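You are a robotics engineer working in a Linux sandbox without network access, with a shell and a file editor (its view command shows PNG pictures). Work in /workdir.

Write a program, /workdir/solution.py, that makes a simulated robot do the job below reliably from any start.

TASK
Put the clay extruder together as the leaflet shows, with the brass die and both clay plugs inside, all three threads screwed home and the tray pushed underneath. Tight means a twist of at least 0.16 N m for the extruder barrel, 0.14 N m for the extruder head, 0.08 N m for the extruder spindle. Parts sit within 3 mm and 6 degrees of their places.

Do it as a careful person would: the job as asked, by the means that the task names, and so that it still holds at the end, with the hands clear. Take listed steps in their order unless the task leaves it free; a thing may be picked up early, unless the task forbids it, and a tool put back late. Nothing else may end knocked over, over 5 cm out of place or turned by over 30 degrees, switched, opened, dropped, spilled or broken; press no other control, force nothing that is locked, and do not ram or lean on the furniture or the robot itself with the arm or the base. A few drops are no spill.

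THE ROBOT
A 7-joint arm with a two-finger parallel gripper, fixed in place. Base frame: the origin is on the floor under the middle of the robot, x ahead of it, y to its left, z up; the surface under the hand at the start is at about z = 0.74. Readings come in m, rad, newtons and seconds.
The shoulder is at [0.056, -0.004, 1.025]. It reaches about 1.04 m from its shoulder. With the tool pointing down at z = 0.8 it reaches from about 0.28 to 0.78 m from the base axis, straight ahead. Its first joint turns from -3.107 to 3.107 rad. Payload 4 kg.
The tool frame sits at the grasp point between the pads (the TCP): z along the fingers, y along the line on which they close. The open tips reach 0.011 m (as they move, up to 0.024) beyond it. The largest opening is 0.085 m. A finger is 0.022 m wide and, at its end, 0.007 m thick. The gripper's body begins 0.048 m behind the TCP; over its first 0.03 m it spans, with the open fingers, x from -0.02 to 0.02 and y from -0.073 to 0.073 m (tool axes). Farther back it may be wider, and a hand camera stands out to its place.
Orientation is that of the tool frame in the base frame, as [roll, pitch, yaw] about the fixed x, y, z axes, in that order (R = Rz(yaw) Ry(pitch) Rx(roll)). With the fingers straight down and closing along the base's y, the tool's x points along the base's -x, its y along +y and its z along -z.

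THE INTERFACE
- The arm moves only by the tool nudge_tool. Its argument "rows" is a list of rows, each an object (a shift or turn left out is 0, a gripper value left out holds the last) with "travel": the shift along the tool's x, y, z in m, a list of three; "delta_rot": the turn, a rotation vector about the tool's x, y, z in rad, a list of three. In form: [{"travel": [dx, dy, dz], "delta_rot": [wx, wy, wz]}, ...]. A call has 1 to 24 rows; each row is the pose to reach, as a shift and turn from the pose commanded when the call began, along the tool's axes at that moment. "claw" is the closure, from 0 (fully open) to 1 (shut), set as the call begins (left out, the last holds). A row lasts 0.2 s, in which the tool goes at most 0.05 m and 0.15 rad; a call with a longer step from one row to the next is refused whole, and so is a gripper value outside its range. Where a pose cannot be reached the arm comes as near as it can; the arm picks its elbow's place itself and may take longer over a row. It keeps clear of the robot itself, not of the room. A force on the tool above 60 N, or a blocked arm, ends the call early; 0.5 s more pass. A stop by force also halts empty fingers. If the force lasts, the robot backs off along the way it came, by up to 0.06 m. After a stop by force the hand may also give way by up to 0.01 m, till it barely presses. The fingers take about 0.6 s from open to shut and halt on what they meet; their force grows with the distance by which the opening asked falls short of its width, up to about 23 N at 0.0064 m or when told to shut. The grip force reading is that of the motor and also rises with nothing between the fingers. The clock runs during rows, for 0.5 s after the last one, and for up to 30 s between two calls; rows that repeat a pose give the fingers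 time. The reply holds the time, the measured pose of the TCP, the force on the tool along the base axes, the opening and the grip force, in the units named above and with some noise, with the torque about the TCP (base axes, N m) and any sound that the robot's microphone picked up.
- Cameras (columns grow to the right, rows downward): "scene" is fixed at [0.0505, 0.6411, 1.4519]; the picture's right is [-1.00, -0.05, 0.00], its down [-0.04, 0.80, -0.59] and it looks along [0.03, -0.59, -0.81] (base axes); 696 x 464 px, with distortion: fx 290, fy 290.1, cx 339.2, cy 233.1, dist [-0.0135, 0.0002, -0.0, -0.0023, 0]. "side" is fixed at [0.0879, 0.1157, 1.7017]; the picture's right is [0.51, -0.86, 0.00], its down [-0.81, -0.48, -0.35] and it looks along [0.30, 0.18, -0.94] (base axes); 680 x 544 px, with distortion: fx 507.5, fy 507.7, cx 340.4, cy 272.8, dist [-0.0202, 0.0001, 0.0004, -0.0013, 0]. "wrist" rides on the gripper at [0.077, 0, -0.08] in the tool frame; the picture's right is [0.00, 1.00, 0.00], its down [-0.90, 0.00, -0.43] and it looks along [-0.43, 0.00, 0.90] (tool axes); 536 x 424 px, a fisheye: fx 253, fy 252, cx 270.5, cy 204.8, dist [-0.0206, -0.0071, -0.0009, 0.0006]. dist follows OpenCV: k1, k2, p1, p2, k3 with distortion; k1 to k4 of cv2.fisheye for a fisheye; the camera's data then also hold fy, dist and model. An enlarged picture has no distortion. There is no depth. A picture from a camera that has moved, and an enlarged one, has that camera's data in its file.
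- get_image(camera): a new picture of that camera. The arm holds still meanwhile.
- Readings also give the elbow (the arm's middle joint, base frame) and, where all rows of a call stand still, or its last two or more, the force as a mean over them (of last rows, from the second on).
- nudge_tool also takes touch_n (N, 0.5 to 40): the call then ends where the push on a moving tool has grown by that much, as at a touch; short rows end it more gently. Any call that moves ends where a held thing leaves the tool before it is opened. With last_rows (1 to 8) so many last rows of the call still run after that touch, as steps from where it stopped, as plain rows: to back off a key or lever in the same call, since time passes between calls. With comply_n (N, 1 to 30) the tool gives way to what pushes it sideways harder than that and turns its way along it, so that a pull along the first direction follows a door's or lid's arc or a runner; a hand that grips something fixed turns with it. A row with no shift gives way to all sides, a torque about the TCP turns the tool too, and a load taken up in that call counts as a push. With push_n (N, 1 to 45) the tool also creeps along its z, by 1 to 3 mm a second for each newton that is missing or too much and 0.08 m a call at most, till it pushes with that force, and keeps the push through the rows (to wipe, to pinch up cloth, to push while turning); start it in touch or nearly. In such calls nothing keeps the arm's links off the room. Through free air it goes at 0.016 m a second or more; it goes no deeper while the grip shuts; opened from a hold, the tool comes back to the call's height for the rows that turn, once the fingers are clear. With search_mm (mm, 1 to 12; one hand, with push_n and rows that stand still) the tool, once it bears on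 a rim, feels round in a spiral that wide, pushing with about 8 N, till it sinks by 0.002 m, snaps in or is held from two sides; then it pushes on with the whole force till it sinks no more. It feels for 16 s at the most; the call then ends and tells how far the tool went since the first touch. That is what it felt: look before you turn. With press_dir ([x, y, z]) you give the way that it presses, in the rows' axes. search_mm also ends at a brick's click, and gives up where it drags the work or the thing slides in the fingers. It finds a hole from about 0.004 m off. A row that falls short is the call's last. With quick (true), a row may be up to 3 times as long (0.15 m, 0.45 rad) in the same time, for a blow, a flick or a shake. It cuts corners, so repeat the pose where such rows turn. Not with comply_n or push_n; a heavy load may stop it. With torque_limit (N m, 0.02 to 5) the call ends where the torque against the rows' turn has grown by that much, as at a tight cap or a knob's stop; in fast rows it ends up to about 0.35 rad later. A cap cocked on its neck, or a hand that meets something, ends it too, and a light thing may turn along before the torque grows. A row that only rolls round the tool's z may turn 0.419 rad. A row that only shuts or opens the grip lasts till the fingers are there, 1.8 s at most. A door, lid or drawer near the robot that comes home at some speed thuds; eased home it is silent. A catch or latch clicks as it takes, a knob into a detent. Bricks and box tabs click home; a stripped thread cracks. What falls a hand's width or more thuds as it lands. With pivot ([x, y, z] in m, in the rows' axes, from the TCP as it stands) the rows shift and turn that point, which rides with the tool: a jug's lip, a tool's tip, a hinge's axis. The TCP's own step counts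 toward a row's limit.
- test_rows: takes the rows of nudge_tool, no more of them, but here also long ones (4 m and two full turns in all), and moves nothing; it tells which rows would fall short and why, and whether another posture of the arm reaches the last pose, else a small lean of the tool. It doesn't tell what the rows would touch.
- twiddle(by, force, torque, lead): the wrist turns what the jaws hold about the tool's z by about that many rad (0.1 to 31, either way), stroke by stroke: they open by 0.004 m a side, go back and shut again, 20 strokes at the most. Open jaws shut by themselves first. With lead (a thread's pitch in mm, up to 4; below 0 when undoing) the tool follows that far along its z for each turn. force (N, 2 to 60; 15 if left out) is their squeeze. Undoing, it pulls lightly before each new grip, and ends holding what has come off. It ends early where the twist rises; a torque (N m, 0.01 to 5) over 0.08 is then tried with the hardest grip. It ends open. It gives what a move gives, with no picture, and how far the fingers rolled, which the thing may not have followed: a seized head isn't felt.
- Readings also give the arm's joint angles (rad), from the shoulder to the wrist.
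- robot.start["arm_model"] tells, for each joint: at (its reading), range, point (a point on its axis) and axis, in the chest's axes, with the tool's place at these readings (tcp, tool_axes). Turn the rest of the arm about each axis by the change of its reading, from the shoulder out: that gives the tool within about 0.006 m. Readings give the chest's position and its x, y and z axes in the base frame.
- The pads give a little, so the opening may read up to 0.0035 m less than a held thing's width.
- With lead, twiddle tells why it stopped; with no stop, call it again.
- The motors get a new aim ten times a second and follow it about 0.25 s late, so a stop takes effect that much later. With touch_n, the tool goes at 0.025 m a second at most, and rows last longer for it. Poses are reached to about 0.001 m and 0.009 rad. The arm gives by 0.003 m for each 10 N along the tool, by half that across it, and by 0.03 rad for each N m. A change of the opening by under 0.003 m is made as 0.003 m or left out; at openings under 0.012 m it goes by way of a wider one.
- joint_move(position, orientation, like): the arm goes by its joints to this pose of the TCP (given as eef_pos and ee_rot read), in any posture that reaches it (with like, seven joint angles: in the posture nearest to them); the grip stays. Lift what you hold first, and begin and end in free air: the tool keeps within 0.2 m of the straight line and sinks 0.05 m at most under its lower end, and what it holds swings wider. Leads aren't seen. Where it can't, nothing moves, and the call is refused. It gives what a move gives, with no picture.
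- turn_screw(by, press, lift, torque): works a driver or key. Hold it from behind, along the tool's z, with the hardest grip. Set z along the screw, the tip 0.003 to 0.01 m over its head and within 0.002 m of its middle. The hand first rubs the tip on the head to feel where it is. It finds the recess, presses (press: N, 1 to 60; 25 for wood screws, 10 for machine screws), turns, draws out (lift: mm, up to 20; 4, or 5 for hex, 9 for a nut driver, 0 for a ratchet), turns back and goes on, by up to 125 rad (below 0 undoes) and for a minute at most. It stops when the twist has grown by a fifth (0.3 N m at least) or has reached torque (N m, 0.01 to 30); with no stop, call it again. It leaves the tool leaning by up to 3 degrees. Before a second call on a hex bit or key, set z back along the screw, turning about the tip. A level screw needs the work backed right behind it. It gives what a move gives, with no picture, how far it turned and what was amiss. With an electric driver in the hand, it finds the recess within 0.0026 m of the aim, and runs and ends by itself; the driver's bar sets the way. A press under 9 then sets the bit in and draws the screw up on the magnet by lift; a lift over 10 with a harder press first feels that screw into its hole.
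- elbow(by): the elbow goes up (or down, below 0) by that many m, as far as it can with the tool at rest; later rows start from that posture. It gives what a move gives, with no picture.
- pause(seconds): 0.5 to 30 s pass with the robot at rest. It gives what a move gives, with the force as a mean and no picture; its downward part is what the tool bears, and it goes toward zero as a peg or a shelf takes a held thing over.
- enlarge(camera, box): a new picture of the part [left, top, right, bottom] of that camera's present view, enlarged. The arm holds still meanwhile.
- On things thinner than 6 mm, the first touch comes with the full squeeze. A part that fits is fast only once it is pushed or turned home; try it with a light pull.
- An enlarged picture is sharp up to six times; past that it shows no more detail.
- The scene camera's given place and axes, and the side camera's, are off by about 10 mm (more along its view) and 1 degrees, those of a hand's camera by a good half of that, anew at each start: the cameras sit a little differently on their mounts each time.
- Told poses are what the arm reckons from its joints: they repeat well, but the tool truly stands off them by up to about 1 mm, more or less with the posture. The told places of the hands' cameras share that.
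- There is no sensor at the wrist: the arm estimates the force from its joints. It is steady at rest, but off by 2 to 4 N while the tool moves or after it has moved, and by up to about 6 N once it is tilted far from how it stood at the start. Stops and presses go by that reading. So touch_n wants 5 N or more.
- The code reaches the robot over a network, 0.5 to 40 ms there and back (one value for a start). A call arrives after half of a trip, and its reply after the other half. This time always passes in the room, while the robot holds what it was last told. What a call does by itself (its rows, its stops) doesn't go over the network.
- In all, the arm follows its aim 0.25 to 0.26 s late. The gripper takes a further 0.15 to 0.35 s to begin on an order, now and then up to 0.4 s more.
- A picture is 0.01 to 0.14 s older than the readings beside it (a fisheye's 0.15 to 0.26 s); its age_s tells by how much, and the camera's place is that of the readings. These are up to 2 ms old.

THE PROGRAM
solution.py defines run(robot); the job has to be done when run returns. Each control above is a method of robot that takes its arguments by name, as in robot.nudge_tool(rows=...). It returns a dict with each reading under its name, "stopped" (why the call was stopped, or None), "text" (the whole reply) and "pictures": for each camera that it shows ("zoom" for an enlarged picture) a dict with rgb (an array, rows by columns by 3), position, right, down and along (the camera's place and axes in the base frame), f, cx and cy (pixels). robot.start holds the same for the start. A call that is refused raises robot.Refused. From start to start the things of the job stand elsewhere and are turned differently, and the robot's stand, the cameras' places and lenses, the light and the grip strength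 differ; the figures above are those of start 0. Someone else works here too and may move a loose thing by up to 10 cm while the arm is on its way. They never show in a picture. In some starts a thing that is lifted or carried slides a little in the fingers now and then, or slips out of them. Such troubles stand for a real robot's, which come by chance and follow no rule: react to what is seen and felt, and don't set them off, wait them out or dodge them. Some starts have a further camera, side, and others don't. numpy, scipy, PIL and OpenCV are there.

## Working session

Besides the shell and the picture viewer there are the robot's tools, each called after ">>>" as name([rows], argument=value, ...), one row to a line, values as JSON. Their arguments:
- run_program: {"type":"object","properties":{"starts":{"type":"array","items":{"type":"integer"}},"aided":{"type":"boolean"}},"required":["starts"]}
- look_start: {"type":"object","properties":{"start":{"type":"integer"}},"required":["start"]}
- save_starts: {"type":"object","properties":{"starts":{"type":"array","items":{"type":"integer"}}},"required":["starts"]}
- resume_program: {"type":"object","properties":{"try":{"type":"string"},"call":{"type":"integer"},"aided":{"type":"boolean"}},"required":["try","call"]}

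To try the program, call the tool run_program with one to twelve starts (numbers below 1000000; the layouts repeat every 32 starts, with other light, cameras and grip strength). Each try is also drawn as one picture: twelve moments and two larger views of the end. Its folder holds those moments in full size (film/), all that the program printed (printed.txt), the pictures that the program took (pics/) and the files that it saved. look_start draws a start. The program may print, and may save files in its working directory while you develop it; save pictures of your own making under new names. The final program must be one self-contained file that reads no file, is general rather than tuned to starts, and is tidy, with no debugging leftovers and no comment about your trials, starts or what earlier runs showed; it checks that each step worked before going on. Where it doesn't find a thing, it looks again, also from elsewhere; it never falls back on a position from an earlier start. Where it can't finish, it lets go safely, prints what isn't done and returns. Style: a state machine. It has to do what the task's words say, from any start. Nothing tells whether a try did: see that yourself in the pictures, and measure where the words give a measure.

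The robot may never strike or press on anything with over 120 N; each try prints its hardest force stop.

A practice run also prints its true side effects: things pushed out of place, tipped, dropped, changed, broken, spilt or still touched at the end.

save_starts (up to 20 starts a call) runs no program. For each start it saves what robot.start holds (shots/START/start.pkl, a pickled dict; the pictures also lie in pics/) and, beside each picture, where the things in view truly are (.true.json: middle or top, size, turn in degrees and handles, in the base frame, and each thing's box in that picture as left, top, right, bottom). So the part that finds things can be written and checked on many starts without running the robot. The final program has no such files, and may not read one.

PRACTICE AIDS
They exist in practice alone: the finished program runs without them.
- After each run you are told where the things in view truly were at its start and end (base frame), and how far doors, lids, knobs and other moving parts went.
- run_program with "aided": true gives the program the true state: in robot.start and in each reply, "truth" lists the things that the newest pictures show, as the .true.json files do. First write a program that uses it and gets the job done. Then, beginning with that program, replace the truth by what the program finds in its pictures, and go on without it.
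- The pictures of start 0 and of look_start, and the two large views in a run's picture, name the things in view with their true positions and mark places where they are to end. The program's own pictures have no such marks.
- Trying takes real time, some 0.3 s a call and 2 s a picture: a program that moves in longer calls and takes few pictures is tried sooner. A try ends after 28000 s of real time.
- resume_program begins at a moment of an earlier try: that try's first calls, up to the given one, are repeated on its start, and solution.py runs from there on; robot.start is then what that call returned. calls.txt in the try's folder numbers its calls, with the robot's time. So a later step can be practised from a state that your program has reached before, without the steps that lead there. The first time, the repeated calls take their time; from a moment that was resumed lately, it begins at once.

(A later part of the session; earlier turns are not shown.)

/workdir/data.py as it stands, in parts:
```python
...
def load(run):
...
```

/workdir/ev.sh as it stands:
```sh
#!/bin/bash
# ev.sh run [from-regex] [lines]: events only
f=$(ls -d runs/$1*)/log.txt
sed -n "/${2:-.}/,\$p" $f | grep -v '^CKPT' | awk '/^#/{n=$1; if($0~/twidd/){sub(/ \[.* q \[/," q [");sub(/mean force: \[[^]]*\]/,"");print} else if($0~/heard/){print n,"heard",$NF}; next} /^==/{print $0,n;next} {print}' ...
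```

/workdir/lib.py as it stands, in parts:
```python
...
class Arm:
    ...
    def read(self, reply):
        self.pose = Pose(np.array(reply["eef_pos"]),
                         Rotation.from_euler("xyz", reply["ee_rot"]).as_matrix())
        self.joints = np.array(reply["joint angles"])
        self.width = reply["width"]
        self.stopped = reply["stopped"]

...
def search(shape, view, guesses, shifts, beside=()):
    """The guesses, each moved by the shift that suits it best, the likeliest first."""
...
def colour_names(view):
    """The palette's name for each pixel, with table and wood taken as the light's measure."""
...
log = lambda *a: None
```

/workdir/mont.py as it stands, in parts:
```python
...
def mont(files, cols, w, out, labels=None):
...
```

>>> run_program(starts=[377,378,379,380,381,382,383,384,385,386,387,388], aided=true)

```text
start 377: the program ran to its end; ended at 1884 s after 1077 calls; force stops 0; side effects: none; picture: runs/026_start377/film.png
truly, at the start (base frame, m): clay extruder stand middle [0.545, 0.369, 0.772], turned -34.0 degrees; brass twig die middle [0.189, 0.43, 0.747], turned -60.0 degrees; grey clay plug middle [0.422, 0.497, 0.763], turned -25.0 degrees; grey clay plug middle [0.322, 0.524, 0.763], turned 130.0 degrees; extruder piston middle [0.478, 0.547, 0.764], turned 110.0 degrees; yellow catch tray middle [0.755, 0.124, 0.762], turned -47.0 degrees; extruder barrel middle [0.505, 0.125, 0.777], turned -72.0 degrees; extruder head middle [0.7, 0.226, 0.765], turned -29.0 degrees; extruder spindle middle [0.637, 0.191, 0.785], turned -47.0 degrees; blue ribbon die middle [0.198, 0.531, 0.759], turned -50.0 degrees; red star die middle [0.308, 0.401, 0.759], turned -50.0 degrees; die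 ware board middle [0.337, 0.537, 0.746], turned -50.0 degrees
truly, at the end (base frame, m): clay extruder stand middle [0.546, 0.369, 0.772], turned -34.0 degrees; brass twig die middle [0.545, 0.369, 0.807], turned -73.0 degrees; grey clay plug middle [0.545, 0.369, 0.825], turned -36.0 degrees; grey clay plug middle [0.545, 0.369, 0.848], turned 107.0 degrees; extruder piston middle [0.545, 0.369, 0.872], turned 106.0 degrees; yellow catch tray middle [0.755, 0.124, 0.762], turned -47.0 degrees; extruder barrel middle [0.546, 0.369, 0.838], turned -79.0 degrees; extruder head middle [0.546, 0.369, 0.885], turned 56.0 degrees; extruder spindle middle [0.702, 0.341, 0.76], turned -27.0 degrees; extruder ware board middle [0.685, 0.14, 0.761], turned -47.0 degrees
insert: the arm was stopped on its way: injected slip of die
insert: the arm was stopped on its way: injected slip of head
insert: the arm was stopped on its way: injected slip of spindle
fetch: the spindle is not to be seen
fetch: the spindle is not to be seen
fetch: the spindle is not to be seen
fetch: the spindle is not to be seen
fetch: the spindle is not to be seen
fetch: the spindle is not to be seen
fetch: the spindle is not to be seen
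fetch: the spindle is not to be seen
fetch: the spindle is not to be seen
fetch: the spindle is not to be seen
Not done: spindle, tray

start 378: the program ran to its end; ended at 1885 s after 1109 calls; force stops 0; side effects: none; picture: runs/026_start378/film.png
truly, at the start (base frame, m): clay extruder stand middle [0.464, 0.426, 0.772], turned -30.0 degrees; brass twig die middle [0.308, 0.671, 0.759], turned 147.0 degrees; grey clay plug middle [0.336, 0.349, 0.751], turned 19.0 degrees; grey clay plug middle [0.237, 0.612, 0.763], turned 125.0 degrees; extruder piston middle [0.432, 0.631, 0.764], turned -10.0 degrees; yellow catch tray middle [0.693, 0.195, 0.762], turned -46.0 degrees; extruder barrel middle [0.409, 0.347, 0.766], turned -98.0 degrees; extruder head middle [0.566, 0.07, 0.765], turned -166.0 degrees; extruder spindle middle [0.574, 0.261, 0.785], turned -46.0 degrees; red star die middle [0.211, 0.491, 0.759], turned -55.0 degrees; blue ribbon die middle [0.115, 0.631, 0.759], turned -55.0 degrees; die ware board middle [0.254, 0.624, 0.746], turned -55.0 degrees
truly, at the end (base frame, m): clay extruder stand middle [0.464, 0.426, 0.772], turned -30.0 degrees; brass twig die middle [0.465, 0.426, 0.807], turned 120.0 degrees; grey clay plug middle [0.465, 0.426, 0.848], turned 15.0 degrees; grey clay plug middle [0.465, 0.427, 0.825], turned 99.0 degrees; extruder piston middle [0.464, 0.425, 0.872], turned -57.0 degrees; yellow catch tray middle [0.452, 0.407, 0.761], turned 150.0 degrees; extruder barrel middle [0.464, 0.426, 0.838], turned -22.0 degrees; extruder head middle [0.464, 0.426, 0.885], turned -124.0 degrees; extruder spindle middle [0.464, 0.426, 0.918], turned 32.0 degrees; extruder ware board middle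 [0.623, 0.211, 0.761], turned -46.0 degrees; red star die middle [0.211, 0.491, 0.759], turned -55.0 degrees
insert: the arm was stopped on its way: injected slip of die
insert: the arm was stopped on its way: injected slip of plug
insert: the arm was stopped on its way: injected slip of piston
fetch: the fingers did not close on the head as they should
slide_tray: the arm was stopped on its way: stopped in row 14: the held thing left the tool; the commanded pose is now the measured one
fetch: the tray is not to be seen
fetch: no clear way for the arm
fetch: the tray is not to be seen
fetch: the tray is not to be seen
The extruder is assembled.

start 379: the program ran to its end; ended at 1112 s after 501 calls; force stops 0; side effects: none; picture: runs/026_start379/film.png
truly, at the start (base frame, m): clay extruder stand middle [0.454, 0.348, 0.772], turned -70.0 degrees; brass twig die middle [0.205, 0.291, 0.75], turned -68.0 degrees; grey clay plug middle [0.139, 0.516, 0.763], turned 133.0 degrees; grey clay plug middle [0.201, 0.5, 0.763], turned 136.0 degrees; extruder piston middle [0.053, 0.421, 0.752], turned -75.0 degrees; yellow catch tray middle [0.668, 0.103, 0.762], turned -45.0 degrees; extruder barrel middle [0.414, 0.142, 0.772], turned 157.0 degrees; extruder head middle [0.542, 0.042, 0.765], turned -122.0 degrees; extruder spindle middle [0.548, 0.166, 0.785], turned -45.0 degrees; red star die middle [0.201, 0.376, 0.759], turned -44.0 degrees; die ware board middle [0.215, 0.515, 0.746], turned -44.0 degrees; blue ribbon die middle [0.078, 0.493, 0.759], turned -44.0 degrees
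truly, at the end (base frame, m): clay extruder stand middle [0.454, 0.348, 0.772], turned -70.0 degrees; brass twig die middle [0.454, 0.349, 0.807], turned -104.0 degrees; grey clay plug middle [0.454, 0.349, 0.848], turned 43.0 degrees; grey clay plug middle [0.455, 0.349, 0.825], turned 176.0 degrees; extruder piston middle [0.454, 0.348, 0.872], turned -138.0 degrees; yellow catch tray middle [0.433, 0.341, 0.761], turned -70.0 degrees; extruder barrel middle [0.454, 0.348, 0.838], turned -177.0 degrees; extruder head middle [0.454, 0.348, 0.885], turned 30.0 degrees; extruder spindle middle [0.454, 0.348, 0.918], turned 21.0 degrees; red star die middle [0.201, 0.376, 0.759], turned -44.0 degrees; die ware board middle [0.215, 0.515, 0.746], turned -44.0 degrees
insert: the arm was stopped on its way: injected slip of barrel
insert: the arm was stopped on its way: injected slip of plug
fetch: the fingers did not close on the plug as they should
insert: the arm was stopped on its way: injected slip of piston
The extruder is assembled.

start 380: the program ran to its end; ended at 905 s after 419 calls; force stops 0; side effects: none; picture: runs/026_start380/film.png
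truly, at the start (base frame, m): clay extruder stand middle [0.509, 0.363, 0.772], turned -47.0 degrees; brass twig die middle [0.364, 0.196, 0.747], turned -92.0 degrees; grey clay plug middle [0.354, 0.337, 0.751], turned -99.0 degrees; grey clay plug middle [0.265, 0.52, 0.763], turned 130.0 degrees; extruder piston middle [0.397, 0.586, 0.764], turned 148.0 degrees; yellow catch tray middle [0.731, 0.088, 0.762], turned -47.0 degrees; extruder barrel middle [0.453, 0.204, 0.766], turned 58.0 degrees; extruder head middle [0.574, 0.226, 0.761], turned 45.0 degrees; extruder spindle middle [0.612, 0.155, 0.785], turned -47.0 degrees; red star die middle [0.251, 0.397, 0.759], turned -50.0 degrees; die ware board middle [0.28, 0.533, 0.746], turned -50.0 degrees; blue ribbon die middle [0.141, 0.527, 0.759], turned -50.0 degrees
truly, at the end (base frame, m): clay extruder stand middle [0.509, 0.363, 0.772], turned -47.0 degrees; brass twig die middle [0.509, 0.364, 0.807], turned -80.0 degrees; grey clay plug middle [0.509, 0.364, 0.825], turned -111.0 degrees; grey clay plug middle [0.508, 0.363, 0.848], turned 101.0 degrees; extruder piston middle [0.509, 0.363, 0.872], turned 133.0 degrees; yellow catch tray middle [0.491, 0.35, 0.761], turned 133.0 degrees; extruder barrel middle [0.509, 0.363, 0.838], turned 113.0 degrees; extruder head middle [0.509, 0.363, 0.885], turned -153.0 degrees; extruder spindle middle [0.509, 0.363, 0.918], turned -91.0 degrees; red star die middle [0.251, 0.397, 0.759], turned -50.0 degrees; extruder ware board middle [0.66, 0.104, 0.761], turned -47.0 degrees
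insert: the arm was stopped on its way: injected slip of barrel
insert: the arm was stopped on its way: injected slip of spindle
slide_tray: the arm was stopped on its way: injected slip of tray
The extruder is assembled.

start 381: the program ran to its end; ended at 2052 s after 1172 calls; force stops 0; side effects: none; picture: runs/026_start381/film.png
truly, at the start (base frame, m): clay extruder stand middle [0.513, 0.372, 0.772], turned -45.0 degrees; brass twig die middle [0.318, 0.33, 0.747], turned 174.0 degrees; grey clay plug middle [0.441, 0.624, 0.763], turned -29.0 degrees; grey clay plug middle [0.302, 0.554, 0.763], turned 140.0 degrees; extruder piston middle [0.244, 0.566, 0.764], turned -53.0 degrees; yellow catch tray middle [0.76, 0.14, 0.762], turned -49.0 degrees; extruder barrel middle [0.702, 0.461, 0.765], turned -98.0 degrees; extruder head middle [0.655, -0.033, 0.762], turned -171.0 degrees; extruder spindle middle [0.644, 0.212, 0.785], turned -49.0 degrees; red star die middle [0.31, 0.431, 0.759], turned -40.0 degrees; blue ribbon die middle [0.179, 0.54, 0.759], turned -40.0 degrees; die ware board middle [0.315, 0.57, 0.746], turned -40.0 degrees
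truly, at the end (base frame, m): clay extruder stand middle [0.513, 0.372, 0.772], turned -45.0 degrees; brass twig die middle [0.513, 0.372, 0.807], turned 160.0 degrees; grey clay plug middle [0.441, 0.624, 0.763], turned -29.0 degrees; grey clay plug middle [0.302, 0.554, 0.763], turned 140.0 degrees; extruder piston middle [0.244, 0.566, 0.764], turned -53.0 degrees; yellow catch tray middle [0.76, 0.14, 0.762], turned -49.0 degrees; extruder barrel middle [0.702, 0.461, 0.765], turned -98.0 degrees; extruder head middle [0.655, -0.033, 0.762], turned -171.0 degrees; extruder spindle middle [0.644, 0.212, 0.785], turned -49.0 degrees; red star die middle [0.31, 0.431, 0.759], turned -40.0 degrees
fetch: the barrel is not to be seen
fetch: the barrel is not to be seen
fetch: the barrel is not to be seen
fetch: the barrel is not to be seen
fetch: the barrel is not to be seen
fetch: the barrel is not to be seen
fetch: the barrel is not to be seen
fetch: the barrel is not to be seen
fetch: the barrel is not to be seen
fetch: the barrel is not to be seen
fetch: the barrel is not to be seen
Not done: barrel, plug, plug, piston, head, spindle, tray

start 382: the program ran to its end; ended at 1799 s after 1031 calls; force stops 0; side effects: ex barrel on the floor; sh carton was pushed out of place; picture: runs/026_start382/film.png
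truly, at the start (base frame, m): clay extruder stand middle [0.492, 0.484, 0.772], turned -48.0 degrees; brass twig die middle [0.169, 0.548, 0.759], turned -45.0 degrees; grey clay plug middle [0.33, 0.344, 0.751], turned 56.0 degrees; grey clay plug middle [0.251, 0.647, 0.763], turned 132.0 degrees; extruder piston middle [0.323, 0.516, 0.759], turned 166.0 degrees; yellow catch tray middle [0.725, 0.235, 0.762], turned -49.0 degrees; extruder barrel middle [0.526, 0.209, 0.777], turned -70.0 degrees; extruder head middle [0.631, 0.422, 0.763], turned 46.0 degrees; extruder spindle middle [0.609, 0.306, 0.785], turned -49.0 degrees; red star die middle [0.242, 0.524, 0.759], turned -48.0 degrees; extruder ware board middle [0.655, 0.254, 0.761], turned -49.0 degrees
truly, at the end (base frame, m): clay extruder stand middle [0.492, 0.484, 0.772], turned -48.0 degrees; brass twig die middle [0.492, 0.484, 0.807], turned -111.0 degrees; grey clay plug middle [0.335, 0.357, 0.751], turned 43.0 degrees; grey clay plug middle [0.251, 0.647, 0.763], turned 132.0 degrees; extruder piston middle [0.323, 0.516, 0.759], turned 166.0 degrees; yellow catch tray middle [0.725, 0.235, 0.762], turned -49.0 degrees; extruder barrel middle [0.284, 0.383, 0.026], turned 104.0 degrees; extruder head middle [0.631, 0.422, 0.763], turned 46.0 degrees; extruder spindle middle [0.609, 0.306, 0.785], turned -49.0 degrees; extruder ware board middle [0.655, 0.254, 0.761], turned -49.0 degrees
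insert: the arm was stopped on its way: injected slip of barrel
fetch: the barrel is not to be seen
fetch: the barrel is not to be seen
fetch: the barrel is not to be seen
fetch: the barrel is not to be seen
fetch: the barrel is not to be seen
fetch: the barrel is not to be seen
fetch: the barrel is not to be seen
fetch: the barrel is not to be seen
fetch: the barrel is not to be seen
fetch: the barrel is not to be seen
Not done: barrel, plug, plug, piston, head, spindle, tray

start 383: the program ran to its end; ended at 1718 s after 919 calls; force stops 0; side effects: none; picture: runs/026_start383/film.png
truly, at the start (base frame, m): clay extruder stand middle [0.498, 0.471, 0.772], turned -33.0 degrees; brass twig die middle [0.411, 0.682, 0.759], turned 23.0 degrees; grey clay plug middle [0.417, 0.592, 0.751], turned -92.0 degrees; grey clay plug middle [0.268, 0.654, 0.763], turned 139.0 degrees; extruder piston middle [0.27, 0.454, 0.76], turned -43.0 degrees; yellow catch tray middle [0.732, 0.241, 0.762], turned -42.0 degrees; extruder barrel middle [0.689, 0.132, 0.777], turned -56.0 degrees; extruder head middle [0.626, 0.07, 0.765], turned 72.0 degrees; extruder spindle middle [0.608, 0.298, 0.785], turned -42.0 degrees; red star die middle [0.273, 0.53, 0.759], turned -41.0 degrees; blue ribbon die middle [0.145, 0.642, 0.759], turned -41.0 degrees; die ware board middle [0.281, 0.669, 0.746], turned -41.0 degrees
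truly, at the end (base frame, m): clay extruder stand middle [0.498, 0.471, 0.772], turned -33.0 degrees; brass twig die middle [0.486, 0.506, 0.802], turned 12.0 degrees; grey clay plug middle [0.417, 0.592, 0.751], turned -92.0 degrees; grey clay plug middle [0.268, 0.654, 0.763], turned 139.0 degrees; extruder piston middle [0.27, 0.454, 0.76], turned -43.0 degrees; yellow catch tray middle [0.732, 0.241, 0.762], turned -42.0 degrees; extruder barrel middle [0.689, 0.132, 0.777], turned -56.0 degrees; extruder head middle [0.626, 0.07, 0.765], turned 72.0 degrees; extruder spindle middle [0.608, 0.298, 0.785], turned -42.0 degrees; red star die middle [0.273, 0.53, 0.759], turned -41.0 degrees; blue ribbon die middle [0.145, 0.642, 0.759], turned -41.0 degrees
insert: the arm was stopped on its way: injected slip of die
fetch: the die is not to be seen
fetch: the die is not to be seen
fetch: the die is not to be seen
fetch: the die is not to be seen
fetch: the die is not to be seen
fetch: the die is not to be seen
fetch: the die is not to be seen
fetch: the die is not to be seen
fetch: the die is not to be seen
fetch: the die is not to be seen
Not done: die, barrel, plug, plug, piston, head, spindle, tray

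start 384: the program ran to its end; ended at 1138 s after 523 calls; force stops 0; side effects: none; picture: runs/026_start384/film.png
truly, at the start (base frame, m): clay extruder stand middle [0.429, 0.398, 0.772], turned -47.0 degrees; brass twig die middle [0.156, 0.526, 0.759], turned 173.0 degrees; grey clay plug middle [0.172, 0.364, 0.751], turned 15.0 degrees; grey clay plug middle [0.188, 0.578, 0.763], turned 137.0 degrees; extruder piston middle [0.336, 0.469, 0.752], turned 149.0 degrees; yellow catch tray middle [0.647, 0.168, 0.762], turned -48.0 degrees; extruder barrel middle [0.311, 0.24, 0.766], turned 157.0 degrees; extruder head middle [0.533, 0.095, 0.765], turned -53.0 degrees; extruder spindle middle [0.53, 0.237, 0.785], turned -48.0 degrees; red star die middle [0.188, 0.454, 0.759], turned -43.0 degrees; extruder ware board middle [0.577, 0.185, 0.761], turned -48.0 degrees; die ware board middle [0.202, 0.593, 0.746], turned -43.0 degrees
truly, at the end (base frame, m): clay extruder stand middle [0.429, 0.398, 0.772], turned -47.0 degrees; brass twig die middle [0.429, 0.398, 0.807], turned 43.0 degrees; grey clay plug middle [0.428, 0.399, 0.848], turned -80.0 degrees; grey clay plug middle [0.428, 0.4, 0.825], turned 99.0 degrees; extruder piston middle [0.429, 0.399, 0.872], turned 124.0 degrees; yellow catch tray middle [0.412, 0.383, 0.761], turned 133.0 degrees; extruder barrel middle [0.429, 0.398, 0.838], turned -121.0 degrees; extruder head middle [0.429, 0.398, 0.885], turned 93.0 degrees; extruder spindle middle [0.429, 0.398, 0.918], turned 24.0 degrees; red star die middle [0.188, 0.454, 0.759], turned -43.0 degrees; extruder ware board middle [0.577, 0.185, 0.761], turned -48.0 degrees
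insert: the arm was stopped on its way: injected slip of die
insert: the arm was stopped on its way: injected slip of barrel
fetch: the fingers did not close on the plug as they should
insert: the arm was stopped on its way: injected slip of plug
The extruder is assembled.

start 385: the program ran to its end; ended at 1687 s after 943 calls; force stops 0; side effects: ex barrel on the floor; picture: runs/026_start385/film.png
truly, at the start (base frame, m): clay extruder stand middle [0.57, 0.32, 0.772], turned -40.0 degrees; brass twig die middle [0.458, 0.401, 0.75], turned 82.0 degrees; grey clay plug middle [0.453, 0.574, 0.763], turned -109.0 degrees; grey clay plug middle [0.335, 0.494, 0.763], turned 133.0 degrees; extruder piston middle [0.431, 0.246, 0.752], turned -127.0 degrees; yellow catch tray middle [0.797, 0.101, 0.762], turned -50.0 degrees; extruder barrel middle [0.5, 0.181, 0.766], turned -68.0 degrees; extruder head middle [0.664, 0.046, 0.765], turned -14.0 degrees; extruder spindle middle [0.683, 0.174, 0.785], turned -50.0 degrees; red star die middle [0.328, 0.37, 0.759], turned -47.0 degrees; blue ribbon die middle [0.211, 0.494, 0.759], turned -47.0 degrees; die ware board middle [0.35, 0.507, 0.746], turned -47.0 degrees
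truly, at the end (base frame, m): clay extruder stand middle [0.57, 0.32, 0.772], turned -40.0 degrees; brass twig die middle [0.57, 0.32, 0.807], turned -111.0 degrees; grey clay plug middle [0.453, 0.574, 0.763], turned -109.0 degrees; grey clay plug middle [0.335, 0.494, 0.763], turned 133.0 degrees; extruder piston middle [0.431, 0.246, 0.752], turned -127.0 degrees; yellow catch tray middle [0.797, 0.101, 0.762], turned -50.0 degrees; extruder barrel middle [0.648, -0.239, 0.026], turned 55.0 degrees; extruder head middle [0.664, 0.046, 0.765], turned -14.0 degrees; extruder spindle middle [0.683, 0.174, 0.785], turned -50.0 degrees; red star die middle [0.328, 0.37, 0.759], turned -47.0 degrees; blue ribbon die middle [0.211, 0.494, 0.759], turned -47.0 degrees; die ware board middle [0.35, 0.507, 0.746], turned -47.0 degrees
insert: the arm was stopped on its way: injected slip of die
insert: the arm was stopped on its way: injected slip of barrel
fetch: the barrel is not to be seen
fetch: the barrel is not to be seen
fetch: the barrel is not to be seen
fetch: the barrel is not to be seen
fetch: the barrel is not to be seen
fetch: the barrel is not to be seen
fetch: the barrel is not to be seen
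fetch: the barrel is not to be seen
fetch: the barrel is not to be seen
fetch: the barrel is not to be seen
Not done: barrel, plug, plug, piston, head, spindle, tray

start 386: the program ran to its end; ended at 1110 s after 533 calls; force stops 0; side effects: none; picture: runs/026_start386/film.png
truly, at the start (base frame, m): clay extruder stand middle [0.538, 0.42, 0.772], turned -42.0 degrees; brass twig die middle [0.344, 0.396, 0.747], turned -160.0 degrees; grey clay plug middle [0.485, 0.547, 0.751], turned 55.0 degrees; grey clay plug middle [0.3, 0.619, 0.763], turned 135.0 degrees; extruder piston middle [0.15, 0.54, 0.752], turned 171.0 degrees; yellow catch tray middle [0.774, 0.209, 0.762], turned -46.0 degrees; extruder barrel middle [0.649, 0.096, 0.777], turned 117.0 degrees; extruder head middle [0.429, 0.264, 0.753], turned 43.0 degrees; extruder spindle middle [0.656, 0.276, 0.785], turned -46.0 degrees; blue ribbon die middle [0.176, 0.615, 0.759], turned -45.0 degrees; red star die middle [0.297, 0.496, 0.759], turned -45.0 degrees
truly, at the end (base frame, m): clay extruder stand middle [0.538, 0.42, 0.772], turned -42.0 degrees; brass twig die middle [0.537, 0.421, 0.807], turned -165.0 degrees; grey clay plug middle [0.538, 0.42, 0.848], turned -11.0 degrees; grey clay plug middle [0.537, 0.421, 0.825], turned 86.0 degrees; extruder piston middle [0.538, 0.421, 0.872], turned 79.0 degrees; yellow catch tray middle [0.522, 0.404, 0.761], turned 138.0 degrees; extruder barrel middle [0.538, 0.42, 0.838], turned 153.0 degrees; extruder head middle [0.538, 0.42, 0.885], turned -111.0 degrees; extruder spindle middle [0.538, 0.42, 0.918], turned -28.0 degrees; red star die middle [0.297, 0.496, 0.759], turned -45.0 degrees
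insert: the arm was stopped on its way: injected slip of die
fetch: the fingers did not close on the die as they should
insert: the arm was stopped on its way: injected slip of piston
insert: the arm was stopped on its way: injected slip of head
The extruder is assembled.

start 387: the program ran to its end; ended at 1317 s after 718 calls; force stops 0; side effects: none; picture: runs/026_start387/film.png
truly, at the start (base frame, m): clay extruder stand middle [0.449, 0.373, 0.772], turned -54.0 degrees; brass twig die middle [0.231, 0.632, 0.759], turned 100.0 degrees; grey clay plug middle [0.416, 0.588, 0.763], turned 45.0 degrees; grey clay plug middle [0.231, 0.544, 0.763], turned 137.0 degrees; extruder piston middle [0.346, 0.31, 0.752], turned 135.0 degrees; yellow catch tray middle [0.698, 0.138, 0.762], turned -48.0 degrees; extruder barrel middle [0.54, 0.302, 0.766], turned 127.0 degrees; extruder head middle [0.401, 0.235, 0.753], turned 44.0 degrees; extruder spindle middle [0.581, 0.207, 0.785], turned -48.0 degrees; extruder ware board middle [0.628, 0.155, 0.761], turned -48.0 degrees
truly, at the end (base frame, m): clay extruder stand middle [0.449, 0.373, 0.772], turned -54.0 degrees; brass twig die middle [0.449, 0.372, 0.807], turned 62.0 degrees; grey clay plug middle [0.449, 0.373, 0.848], turned -177.0 degrees; grey clay plug middle [0.45, 0.372, 0.825], turned -64.0 degrees; extruder piston middle [0.449, 0.372, 0.872], turned 97.0 degrees; yellow catch tray middle [0.698, 0.138, 0.762], turned -48.0 degrees; extruder barrel middle [0.449, 0.373, 0.838], turned 120.0 degrees; extruder head middle [0.449, 0.373, 0.885], turned 157.0 degrees; extruder spindle middle [0.545, 0.315, 0.773], turned 89.0 degrees; red star die middle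 [0.232, 0.42, 0.759], turned -43.0 degrees; extruder ware board middle [0.628, 0.155, 0.761], turned -48.0 degrees
insert: the arm was stopped on its way: injected slip of plug
insert: the arm was stopped on its way: injected slip of plug
insert: the arm was stopped on its way: injected slip of spindle
rearrange: the hand cannot get at the spindle
rearrange: the hand cannot get at the spindle
rearrange: the hand cannot get at the spindle
rearrange: the hand cannot get at the spindle
rearrange: the hand cannot get at the spindle
rearrange: the hand cannot get at the spindle
rearrange: the hand cannot get at the spindle
rearrange: the hand cannot get at the spindle
rearrange: the hand cannot get at the spindle
Not done: spindle, tray

start 388: the program ran to its end; ended at 2177 s after 1185 calls; force stops 0; side effects: none; picture: runs/026_start388/film.png
truly, at the start (base frame, m): clay extruder stand middle [0.478, 0.485, 0.772], turned -76.0 degrees; brass twig die middle [0.338, 0.56, 0.759], turned 179.0 degrees; grey clay plug middle [0.361, 0.339, 0.751], turned 81.0 degrees; grey clay plug middle [0.27, 0.638, 0.763], turned 133.0 degrees; extruder piston middle [0.155, 0.514, 0.752], turned -43.0 degrees; yellow catch tray middle [0.739, 0.244, 0.762], turned -45.0 degrees; extruder barrel middle [0.594, 0.485, 0.766], turned -45.0 degrees; extruder head middle [0.647, 0.103, 0.765], turned -44.0 degrees; extruder spindle middle [0.619, 0.308, 0.785], turned -45.0 degrees; red star die middle [0.262, 0.514, 0.759], turned -47.0 degrees; blue ribbon die middle [0.147, 0.639, 0.759], turned -47.0 degrees
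truly, at the end (base frame, m): clay extruder stand middle [0.478, 0.485, 0.772], turned -76.0 degrees; brass twig die middle [0.445, 0.511, 0.813], turned -113.0 degrees; grey clay plug middle [0.361, 0.339, 0.751], turned 81.0 degrees; grey clay plug middle [0.27, 0.638, 0.763], turned 133.0 degrees; extruder piston middle [0.155, 0.514, 0.752], turned -43.0 degrees; yellow catch tray middle [0.739, 0.244, 0.762], turned -45.0 degrees; extruder barrel middle [0.594, 0.485, 0.766], turned -45.0 degrees; extruder head middle [0.647, 0.103, 0.765], turned -44.0 degrees; extruder spindle middle [0.619, 0.308, 0.785], turned -45.0 degrees; extruder ware board middle [0.668, 0.258, 0.761], turned -45.0 degrees
fetch: the fingers did not close on the die as they should
insert: the arm was stopped on its way: injected slip of die
fetch: the die is not to be seen
fetch: the die is not to be seen
fetch: the die is not to be seen
fetch: the die is not to be seen
fetch: the die is not to be seen
fetch: the die is not to be seen
fetch: the die is not to be seen
fetch: the die is not to be seen
fetch: the die is not to be seen
Not done: die, barrel, plug, plug, piston, head, spindle, tray
```

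```bash
cd /workdir
./ev.sh 026_start381 '.' 50 | cut -c1-170; cat data.py | head -40; ls -d runs/*start{157,317,349,29,61,93,125} 2>/dev/null
```

```text
DOOMED [3, 4, 7]
== SURVEY die #1
teal [(1390, ([0.525, 0.371, 0.752 ]))]
rough 0.6 141 [0.521 0.374 0.729]
calibrate [[0.55, 0.61, 0.58, 0.6], [0.66, 0.72, 0.69, 0.72]]
calibrate [[0.66, 0.71, 0.69, 0.72], [0.57, 0.61, 0.58, 0.6]]
calibrate [[0.66, 0.71, 0.69, 0.72], [0.57, 0.59, 0.58, 0.6]]
survey boards [(([0.313, 0.571, 0.740]), 141), (([0.689, 0.161, 0.740]), 132)] clutter [2065, 2877]
identify blue [0.175 0.540] [('other die', (0.83), 66)] T 0 [0.178 0.539 0.759]
identify red [ 0.658 -0.032] [('head', (0.54), 52), ('other die', (0.24), -4)] T 22 [ 0.653 -0.032 0.760]
identify red [0.303 0.432] [('head', (0.17), -47), ('other die', (0.82), 64)] T 0 [0.309 0.430 0.759]
identify yellow [0.733 0.129] [('tray', (0.36), -14), ('die', (0.17), -24)] T 1 [0.754 0.138 0.761]
identify yellow [0.318 0.329] [('tray', (0.18), -78), ('die', (0.86), 67)] T 0 [0.317 0.329 0.747]
identify yellow [0.772 0.137] [('tray', (0.69), 123), ('die', (0.14), -40)] T 1 [0.758 0.141 0.762]
identify green [0.236 0.567] [('piston', (0.75), 73)] T 0 [0.242 0.566 0.765]
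identify grey [0.512 0.373] [('barrel', (0.31), -5), ('spindle', (0.2), -2), ('plug', 0.0, -1000)] T 180 [0.518 0.365 0.783]
identify grey [0.512 0.373] [('barrel', (0.42), -12), ('spindle', (0.17), -5), ('plug', 0.0, -1000)] T 180 [0.518 0.365 0.783]
identify grey [0.512 0.373] [('barrel', (0.41), -14), ('spindle', (0.17), -5), ('plug', 0.0, -1000)] T 180 [0.518 0.365 0.783]
identify grey [0.512 0.373] [('barrel', (0.4), -12), ('spindle', (0.18), -4), ('plug', 0.0, -1000)] T 180 [0.518 0.365 0.783]
identify grey [0.512 0.373] [('barrel', (0.41), -12), ('spindle', (0.18), -2), ('plug', 0.0, -1000)] T 180 [0.518 0.365 0.783]
identify grey [0.512 0.373] [('barrel', (0.41), -11), ('spindle', (0.17), -5), ('plug', 0.0, -1000)] T 180 [0.518 0.365 0.783]
identify grey [0.512 0.373] [('barrel', (0.38), -13), ('spindle', (0.17), -3), ('plug', 0.0, -1000)] T 180 [0.518 0.365 0.783]
identify grey [0.512 0.373] [('barrel', (0.4), -10), ('spindle', (0.17), -4), ('plug', 0.0, -1000)] T 180 [0.518 0.365 0.783]
identify grey [0.512 0.373] [('barrel', (0.38), -14), ('spindle', (0.18), -4), ('plug', 0.0, -1000)] T 180 [0.518 0.365 0.783]
identify grey [0.512 0.373] [('barrel', (0.38), -4), ('spindle', (0.17), -5), ('plug', 0.0, -1000)] T 95 [0.505 0.366 0.775]
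identify grey [0.512 0.373] [('barrel', (0.42), -11), ('spindle', (0.17), -5), ('plug', 0.0, -1000)] T 180 [0.518 0.365 0.783]
identify grey [0.512 0.373] [('barrel', (0.4), -13), ('spindle', (0.17), -3), ('plug', 0.0, -1000)] T 180 [0.518 0.365 0.783]
refind stand 0.67 177 [0.096 0.578 0.547]
survey boards [(([0.313, 0.570, 0.739]), 141), (([0.689, 0.164, 0.74 ]), 132)] clutter [2100, 2934]
identify blue [0.172 0.542] [('other die', (0.87), 63)] T 0 [0.178 0.540 0.759]
identify red [0.312 0.430] [('head', (0.19), -44), ('other die', (0.84), 63)] T 0 [0.309 0.431 0.759]
identify red [ 0.659 -0.030] [('head', (0.47), 30), ('other die', (0.29), -12)] T 20 [ 0.655 -0.033 0.762]
identify yellow [0.735 0.134] [('tray', (0.65), 119), ('die', (0.2), -18)] T 1 [0.758 0.141 0.761]
identify yellow [0.319 0.330] [('tray', (0.14), -99), ('die', (0.94), 74)] T 0 [0.317 0.330 0.747]
miss 4.444 0.006
identify green [0.238 0.567] [('piston', (0.8), 79)] T 0 [0.242 0.566 0.765]
identify grey [0.473 0.380] [('barrel', (0.33), -8), ('spindle', (0.32), -5), ('plug', (0.37), 4)] T 59 [0.478 0.384 0.769]
identify grey [0.649 0.222] [('barrel', (0.29), -25), ('spindle', (0.52), 42), ('plug', (0.18), -16)] T 0 [0.644 0.210 0.785]
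identify grey [0.494 0.394 ] [('barrel', (0.24), -14), ('spindle', (0.34), -1), ('plug', (0.26), 0)] T 60 [0.486 0.392 0.769]
identify grey [0.485 0.429] [('barrel', (0.38), -11), ('spindle', (0.26), -10), ('plug', (0.22), -13)] T 72 [0.470 0.428 0.763]
identify grey [0.471 0.359] [('barrel', (0.34), -13), ('spindle', (0.24), -1), ('plug', (0.9), 10)] T 71 [0.478 0.363 0.769 ]
identify grey [0.450 0.392] [('barrel', (0.29), -18), ('spindle', (0.24), -11), ('plug', (0.25), -6)] T 75 [0.437 0.393 0.769]
identify grey [0.519 0.423 ] [('barrel', (0.27), -19), ('spindle', (0.37), -11), ('plug', (0.51), 14)] T 76 [0.506 0.417 0.769]
identify grey [0.481 0.430] [('barrel', (0.39), -9), ('spindle', (0.24), -19), ('plug', (0.26), -6)] T 75 [0.478 0.436 0.769]
identify grey [0.489 0.333] [('barrel', (0.35), -21), ('spindle', (0.28), -14), ('plug', (0.3), 1)] T 73 [0.497 0.342 0.768]
identify grey [0.523 0.411 ] [('barrel', (0.33), -16), ('spindle', (0.32), -1), ('plug', (0.62), 11)] T 74 [0.528 0.405 0.768]
identify grey [0.498 0.327] [('barrel', (0.23), -17), ('spindle', (0.45), 5), ('plug', (0.75), 8)] T 73 [0.501 0.340 0.769]
identify grey [0.551 0.400] [('barrel', (0.29), -10), ('spindle', (0.45), -2), ('plug', (0.41), 8)] T 74 [0.554 0.411 0.767]
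== FETCH die #111
take die lean 0 0.87 [-0.474 -0.243 0.869] tilt 0.4 0.3
import pickle, cv2, numpy as np, types
from lib import *
np.set_printoptions(precision=4, suppress=True, linewidth=200)
def load(run):
    D=pickle.load(open(f'runs/{run}/shots.pkl','rb'))
    cam=types.SimpleNamespace(load=[]); views=[]
    for s in D['shots']:
        pc=dict(s['pic']); pc['rgb']=cv2.imdecode(np.frombuffer(pc['jpg'],np.uint8),1)[:,:,::-1].copy()
        st=s['state']
        cam.arm=types.SimpleNamespace(pose=Pose(np.array(st['eef_pos']),Rotation.from_euler('xyz',st['ee_rot']).as_matrix()),width=st['width'])
        if not hasattr(cam,'lens'):
            cam.lens=pc; cam.told_mount=cam.mount=cam.arm.pose.inverse()@picture_pose(pc)
        v=View(cam,pc); v.tag=s['tag']; v.truth=s['truth']; v.n=s['n']; v.i=len(views); v.kind=s['kind']; v.opt=s.get('opt',{}); views.append(v)
    return D['start'],cam,views
def truth(start,views,name):
    for tr in [start.get('truth')]+[v.truth for v in views]:
        l=[t for t in tr or [] if name in t['name']]
        if l: return l

import os, lib
def calib(run,start,cam,views):
    fn='v/cal_%s.pkl'%run
    if run and os.path.exists(fn):
        cam.mount,S=pickle.load(open(fn,'rb')); return S
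    t=truth(start,views,'stand')[0]
    S=calibrate(cam,[v for v in views if v.tag=='cal'][:4],np.array(t['centre'])+[.012,-.01,0])
    if run: pickle.dump((cam.mount,S),open(fn,'wb'))
    return S
runs/015_start157
runs/016_start157
runs/020_start317
```

```bash
cd /workdir && grep -n "pic " runs/026_start381/log.txt | head -24; ls runs/026_start381/pics | head -30; cat mont.py | head -20
```

```text
2:#1 pic 0  {'camera': 'wrist'}
6:#4 pic 1 SURVEY die {'camera': 'wrist'}
8:#5 pic 2 SURVEY die {'camera': 'wrist', 'box': [291, 80, 430, 218]}
11:#7 pic 3 SURVEY die {'camera': 'wrist', 'box': [142, 63, 395, 316]}
13:#9 pic 4 SURVEY die {'camera': 'wrist', 'box': [167, 87, 371, 291]}
16:#12 pic 5 SURVEY die {'camera': 'wrist', 'box': [144, 63, 397, 315]}
19:#15 pic 6 SURVEY die {'camera': 'wrist', 'box': [168, 87, 372, 291]}
24:#17 pic 7 SURVEY die {'camera': 'wrist'}
26:#19 pic 8 SURVEY die {'camera': 'wrist'}
28:#21 pic 9 SURVEY die {'camera': 'wrist'}
30:#23 pic 10 SURVEY die {'camera': 'wrist'}
33:#25 pic 11 SURVEY die {'camera': 'wrist', 'box': [205, 133, 340, 268]}
36:#27 pic 12 SURVEY die {'camera': 'wrist', 'box': [205, 134, 341, 270]}
39:#29 pic 13 SURVEY die {'camera': 'wrist', 'box': [204, 134, 340, 269]}
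42:#31 pic 14 SURVEY die {'camera': 'wrist', 'box': [205, 24, 340, 159]}
45:#33 pic 15 SURVEY die {'camera': 'wrist', 'box': [205, 134, 339, 269]}
48:#35 pic 16 SURVEY die {'camera': 'wrist', 'box': [206, 24, 341, 160]}
51:#37 pic 17 SURVEY die {'camera': 'wrist', 'box': [204, 134, 339, 269]}
54:#39 pic 18 SURVEY die {'camera': 'wrist', 'box': [204, 134, 339, 269]}
57:#41 pic 19 SURVEY die {'camera': 'wrist', 'box': [204, 134, 339, 269]}
60:#43 pic 20 SURVEY die {'camera': 'wrist', 'box': [204, 134, 339, 269]}
63:#45 pic 21 SURVEY die {'camera': 'wrist', 'box': [204, 134, 339, 269]}
66:#47 pic 22 SURVEY die {'camera': 'wrist', 'box': [204, 134, 339, 269]}
69:#49 pic 23 SURVEY die {'camera': 'wrist', 'box': [204, 134, 339, 269]}
000_scene.json
000_scene.png
000_side.json
000_side.png
000_wrist.json
000_wrist.png
001_wrist.json
001_wrist.png
005_wrist.json
005_wrist.png
006_zoom.json
006_zoom.png
009_zoom.json
009_zoom.png
011_zoom.json
011_zoom.png
015_zoom.json
015_zoom.png
019_zoom.json
019_zoom.png
022_wrist.json
022_wrist.png
024_wrist.json
024_wrist.png
026_wrist.json
026_wrist.png
029_wrist.json
029_wrist.png
031_zoom.json
031_zoom.png
import sys, cv2, numpy as np
def mont(files, cols, w, out, labels=None):
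    ims=[]
    for i,f in enumerate(files):
        im = cv2.imread(f) if isinstance(f,str) else f
        h=int(im.shape[0]*w/im.shape[1])
        im=cv2.resize(im,(w,h),interpolation=cv2.INTER_AREA if w<im.shape[1] else cv2.INTER_CUBIC)
        lab = labels[i] if labels else (f[-28:] if isinstance(f,str) else str(i))
        cv2.putText(im,lab,(3,14),0,0.45,(0,0,0),3); cv2.putText(im,lab,(3,14),0,0.45,(0,255,255),1)
        ims.append(im)
    H=max(i.shape[0] for i in ims)
    rows=(len(ims)+cols-1)//cols
    M=np.zeros((rows*H,cols*w,3),np.uint8)
    for i,im in enumerate(ims):
        M[i//cols*H:i//cols*H+im.shape[0], i%cols*w:(i%cols+1)*w]=im
    cv2.imwrite(out,M)
if __name__=='__main__':
    mont(sys.argv[4:], int(sys.argv[2]), int(sys.argv[3]), sys.argv[1])
```

```bash
cd /workdir && cat > cm.py <<'E'
import sys
from data import *
from mont import mont
COL=dict(table=(60,110,60),wood=(120,170,220),teal=(160,140,0),yellow=(0,230,255),grey=(255,255,255),green=(0,255,0),red=(0,0,255),blue=(255,0,0))
def named(v):
    n=colour_names(v); im=np.zeros(n.shape+(3,),np.uint8)
    for k,c in COL.items(): im[n==k]=c
    return im
if __name__=='__main__':
    run=sys.argv[1]; start,cam,views=load(run); ims=[]
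    ids=[int(a) for a in sys.argv[2:]]
    ims=[views[i].rgb[:,:,::-1] for i in ids]+[named(views[i]) for i in ids]
    mont([np.ascontiguousarray(i) for i in ims],len(ids),536 if len(ids)<4 else 400,'v/a.png')
E
python3 cm.py 026_start381 7 8 9
```

```text
(no output)
```

View /workdir/v/a.png

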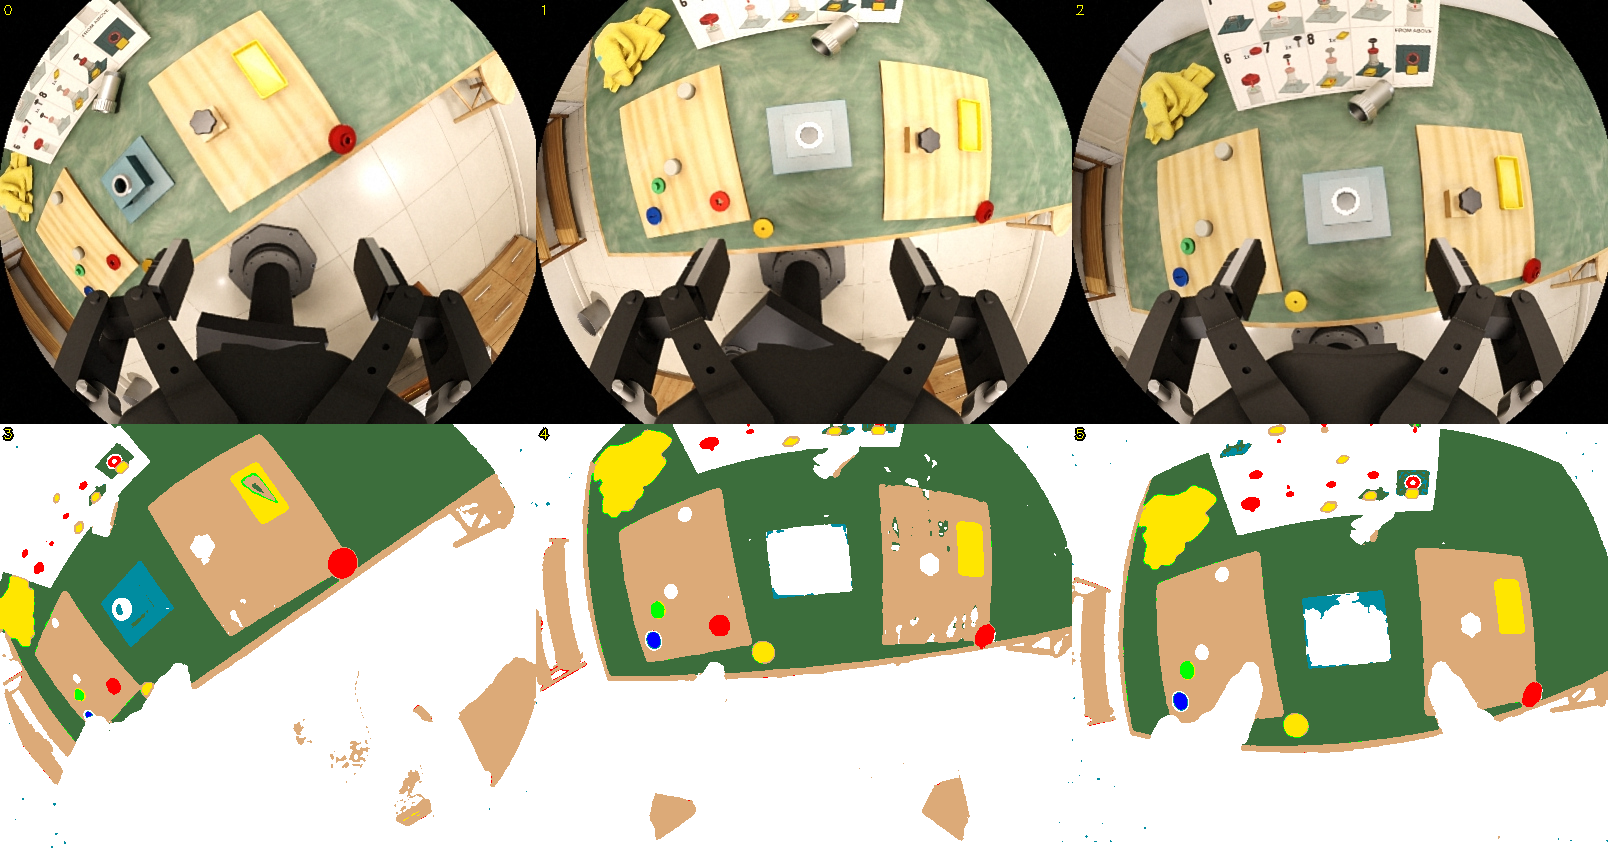

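```bash
cd /workdir && cat > slips.py <<'E'
import glob,re,sys
for f in sorted(glob.glob('runs/0*/log.txt')):
    L=open(f).read().split('\n'); st=''; last=None
    for i,l in enumerate(L):
        if l.startswith('=='): st=l
        m=re.match(r'#(\d+) ([\d.]+)/\d+ (\w+) (\d+) .*?\[([^\]]*)\] F',l)
        if not m: continue
        p=[round(float(x)) for x in m.group(5).split()]
        if 'left the tool' in l:
            r=re.search(r'row (\d+)',l)
            print(f[5:17],st[3:20],'row',r and r.group(1),'of',m.group(4),'from',last,'at',p)
        if 'INJECT' in L[i+1] and len(sys.argv)>1: print('   ',f[5:17],L[i+1],'from',last)
        last=p
E
python3 slips.py | tail -40; python3 slips.py 1 | grep '382\|385\|383\|388\|377\|387'
```

```text
014_start227 RECOVER tray row 9 of 15 from [591, 406, 951] at [555, 380, 1089]
015_start142 FETCH tray row 5 of 5 from [728, 331, 785] at [729, 331, 826]
015_start152 FETCH barrel row 5 of 5 from [437, 342, 823] at [437, 342, 864]
016_start132 FETCH die row 5 of 5 from [339, 560, 783] at [338, 560, 824]
016_start132 FETCH barrel row 5 of 5 from [443, 332, 773] at [443, 331, 813]
016_start132 INSERT plug row 4 of 17 from [269, 635, 830] at [325, 598, 830]
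016_start132 INSERT plug row 4 of 11 from [344, 568, 830] at [359, 562, 906]
016_start134 FETCH head row 5 of 5 from [773, 261, 795] at [772, 260, 835]
016_start157 FETCH die row 5 of 5 from [319, 331, 769] at [319, 331, 809]
017_start150 INSERT die row 3 of 3 from [560, 383, 862] at [560, 383, 838]
017_start151 INSERT die row 6 of 11 from [444, 172, 810] at [492, 225, 860]
020_start321 INSERT die row 5 of 17 from [462, 396, 812] at [482, 383, 856]
020_start321 SLIDE_TRAY tray row 10 of 24 from [747, 75, 823] at [723, 102, 1004]
020_start321 FETCH tray row 5 of 5 from [749, 76, 782] at [749, 76, 822]
020_start321 SLIDE_TRAY tray row 8 of 24 from [746, 78, 822] at [741, 83, 996]
022_start328 FETCH die row 5 of 5 from [323, 568, 782] at [324, 568, 822]
022_start328 INSERT die row 7 of 8 from [322, 569, 824] at [368, 441, 863]
022_start328 FETCH spindle row 5 of 5 from [466, 225, 826] at [466, 226, 867]
023_start359 FETCH die row 5 of 5 from [321, 576, 782] at [320, 576, 823]
025_start368 SLIDE_TRAY tray row 10 of 24 from [682, 282, 822] at [621, 246, 894]
025_start369 INSERT barrel row 5 of 19 from [386, 282, 813] at [348, 253, 816]
025_start371 INSERT die row 7 of 11 from [422, 597, 823] at [472, 508, 865]
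025_start371 FETCH die row 5 of 5 from [471, 513, 770] at [472, 513, 810]
025_start374 INSERT die row 3 of 9 from [407, 353, 810] at [444, 368, 836]
026_start378 SLIDE_TRAY tray row 14 of 24 from [724, 241, 822] at [633, 163, 859]
017_start150 INSERT die row 3 of 3 from [560, 383, 862] at [560, 383, 838]
020_start321 INSERT die row 5 of 17 from [462, 396, 812] at [482, 383, 856]
    026_start377 INJECT die 8 17 [374. 442. 831.] from [189, 429, 807]
    026_start377 INJECT head 19 22 [581. 340. 938.] from [698, 227, 816]
    026_start377 INJECT spindle 20 29 [594. 273. 914.] from [636, 191, 865]
    026_start382 INJECT barrel 18 29 [419. 314. 858.] from [531, 199, 822]
    026_start383 INJECT die 9 12 [482. 518. 864.] from [412, 681, 823]
    026_start385 INJECT die 12 17 [539. 344. 860.] from [462, 397, 813]
    026_start385 INJECT barrel 6 30 [524. 206. 841.] from [496, 174, 815]
    026_start386 INJECT die 2 12 [388. 407. 809.] from [346, 398, 810]
    026_start387 INJECT plug 11 18 [361. 440. 919.] from [229, 544, 830]
    026_start387 INJECT plug 25 32 [431. 482. 908.] from [431, 483, 884]
    026_start387 INJECT spindle 1 21 [579. 223. 865.] from [579, 207, 866]
    026_start388 INJECT die 7 10 [449. 523. 864.] from [376, 613, 823]
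```

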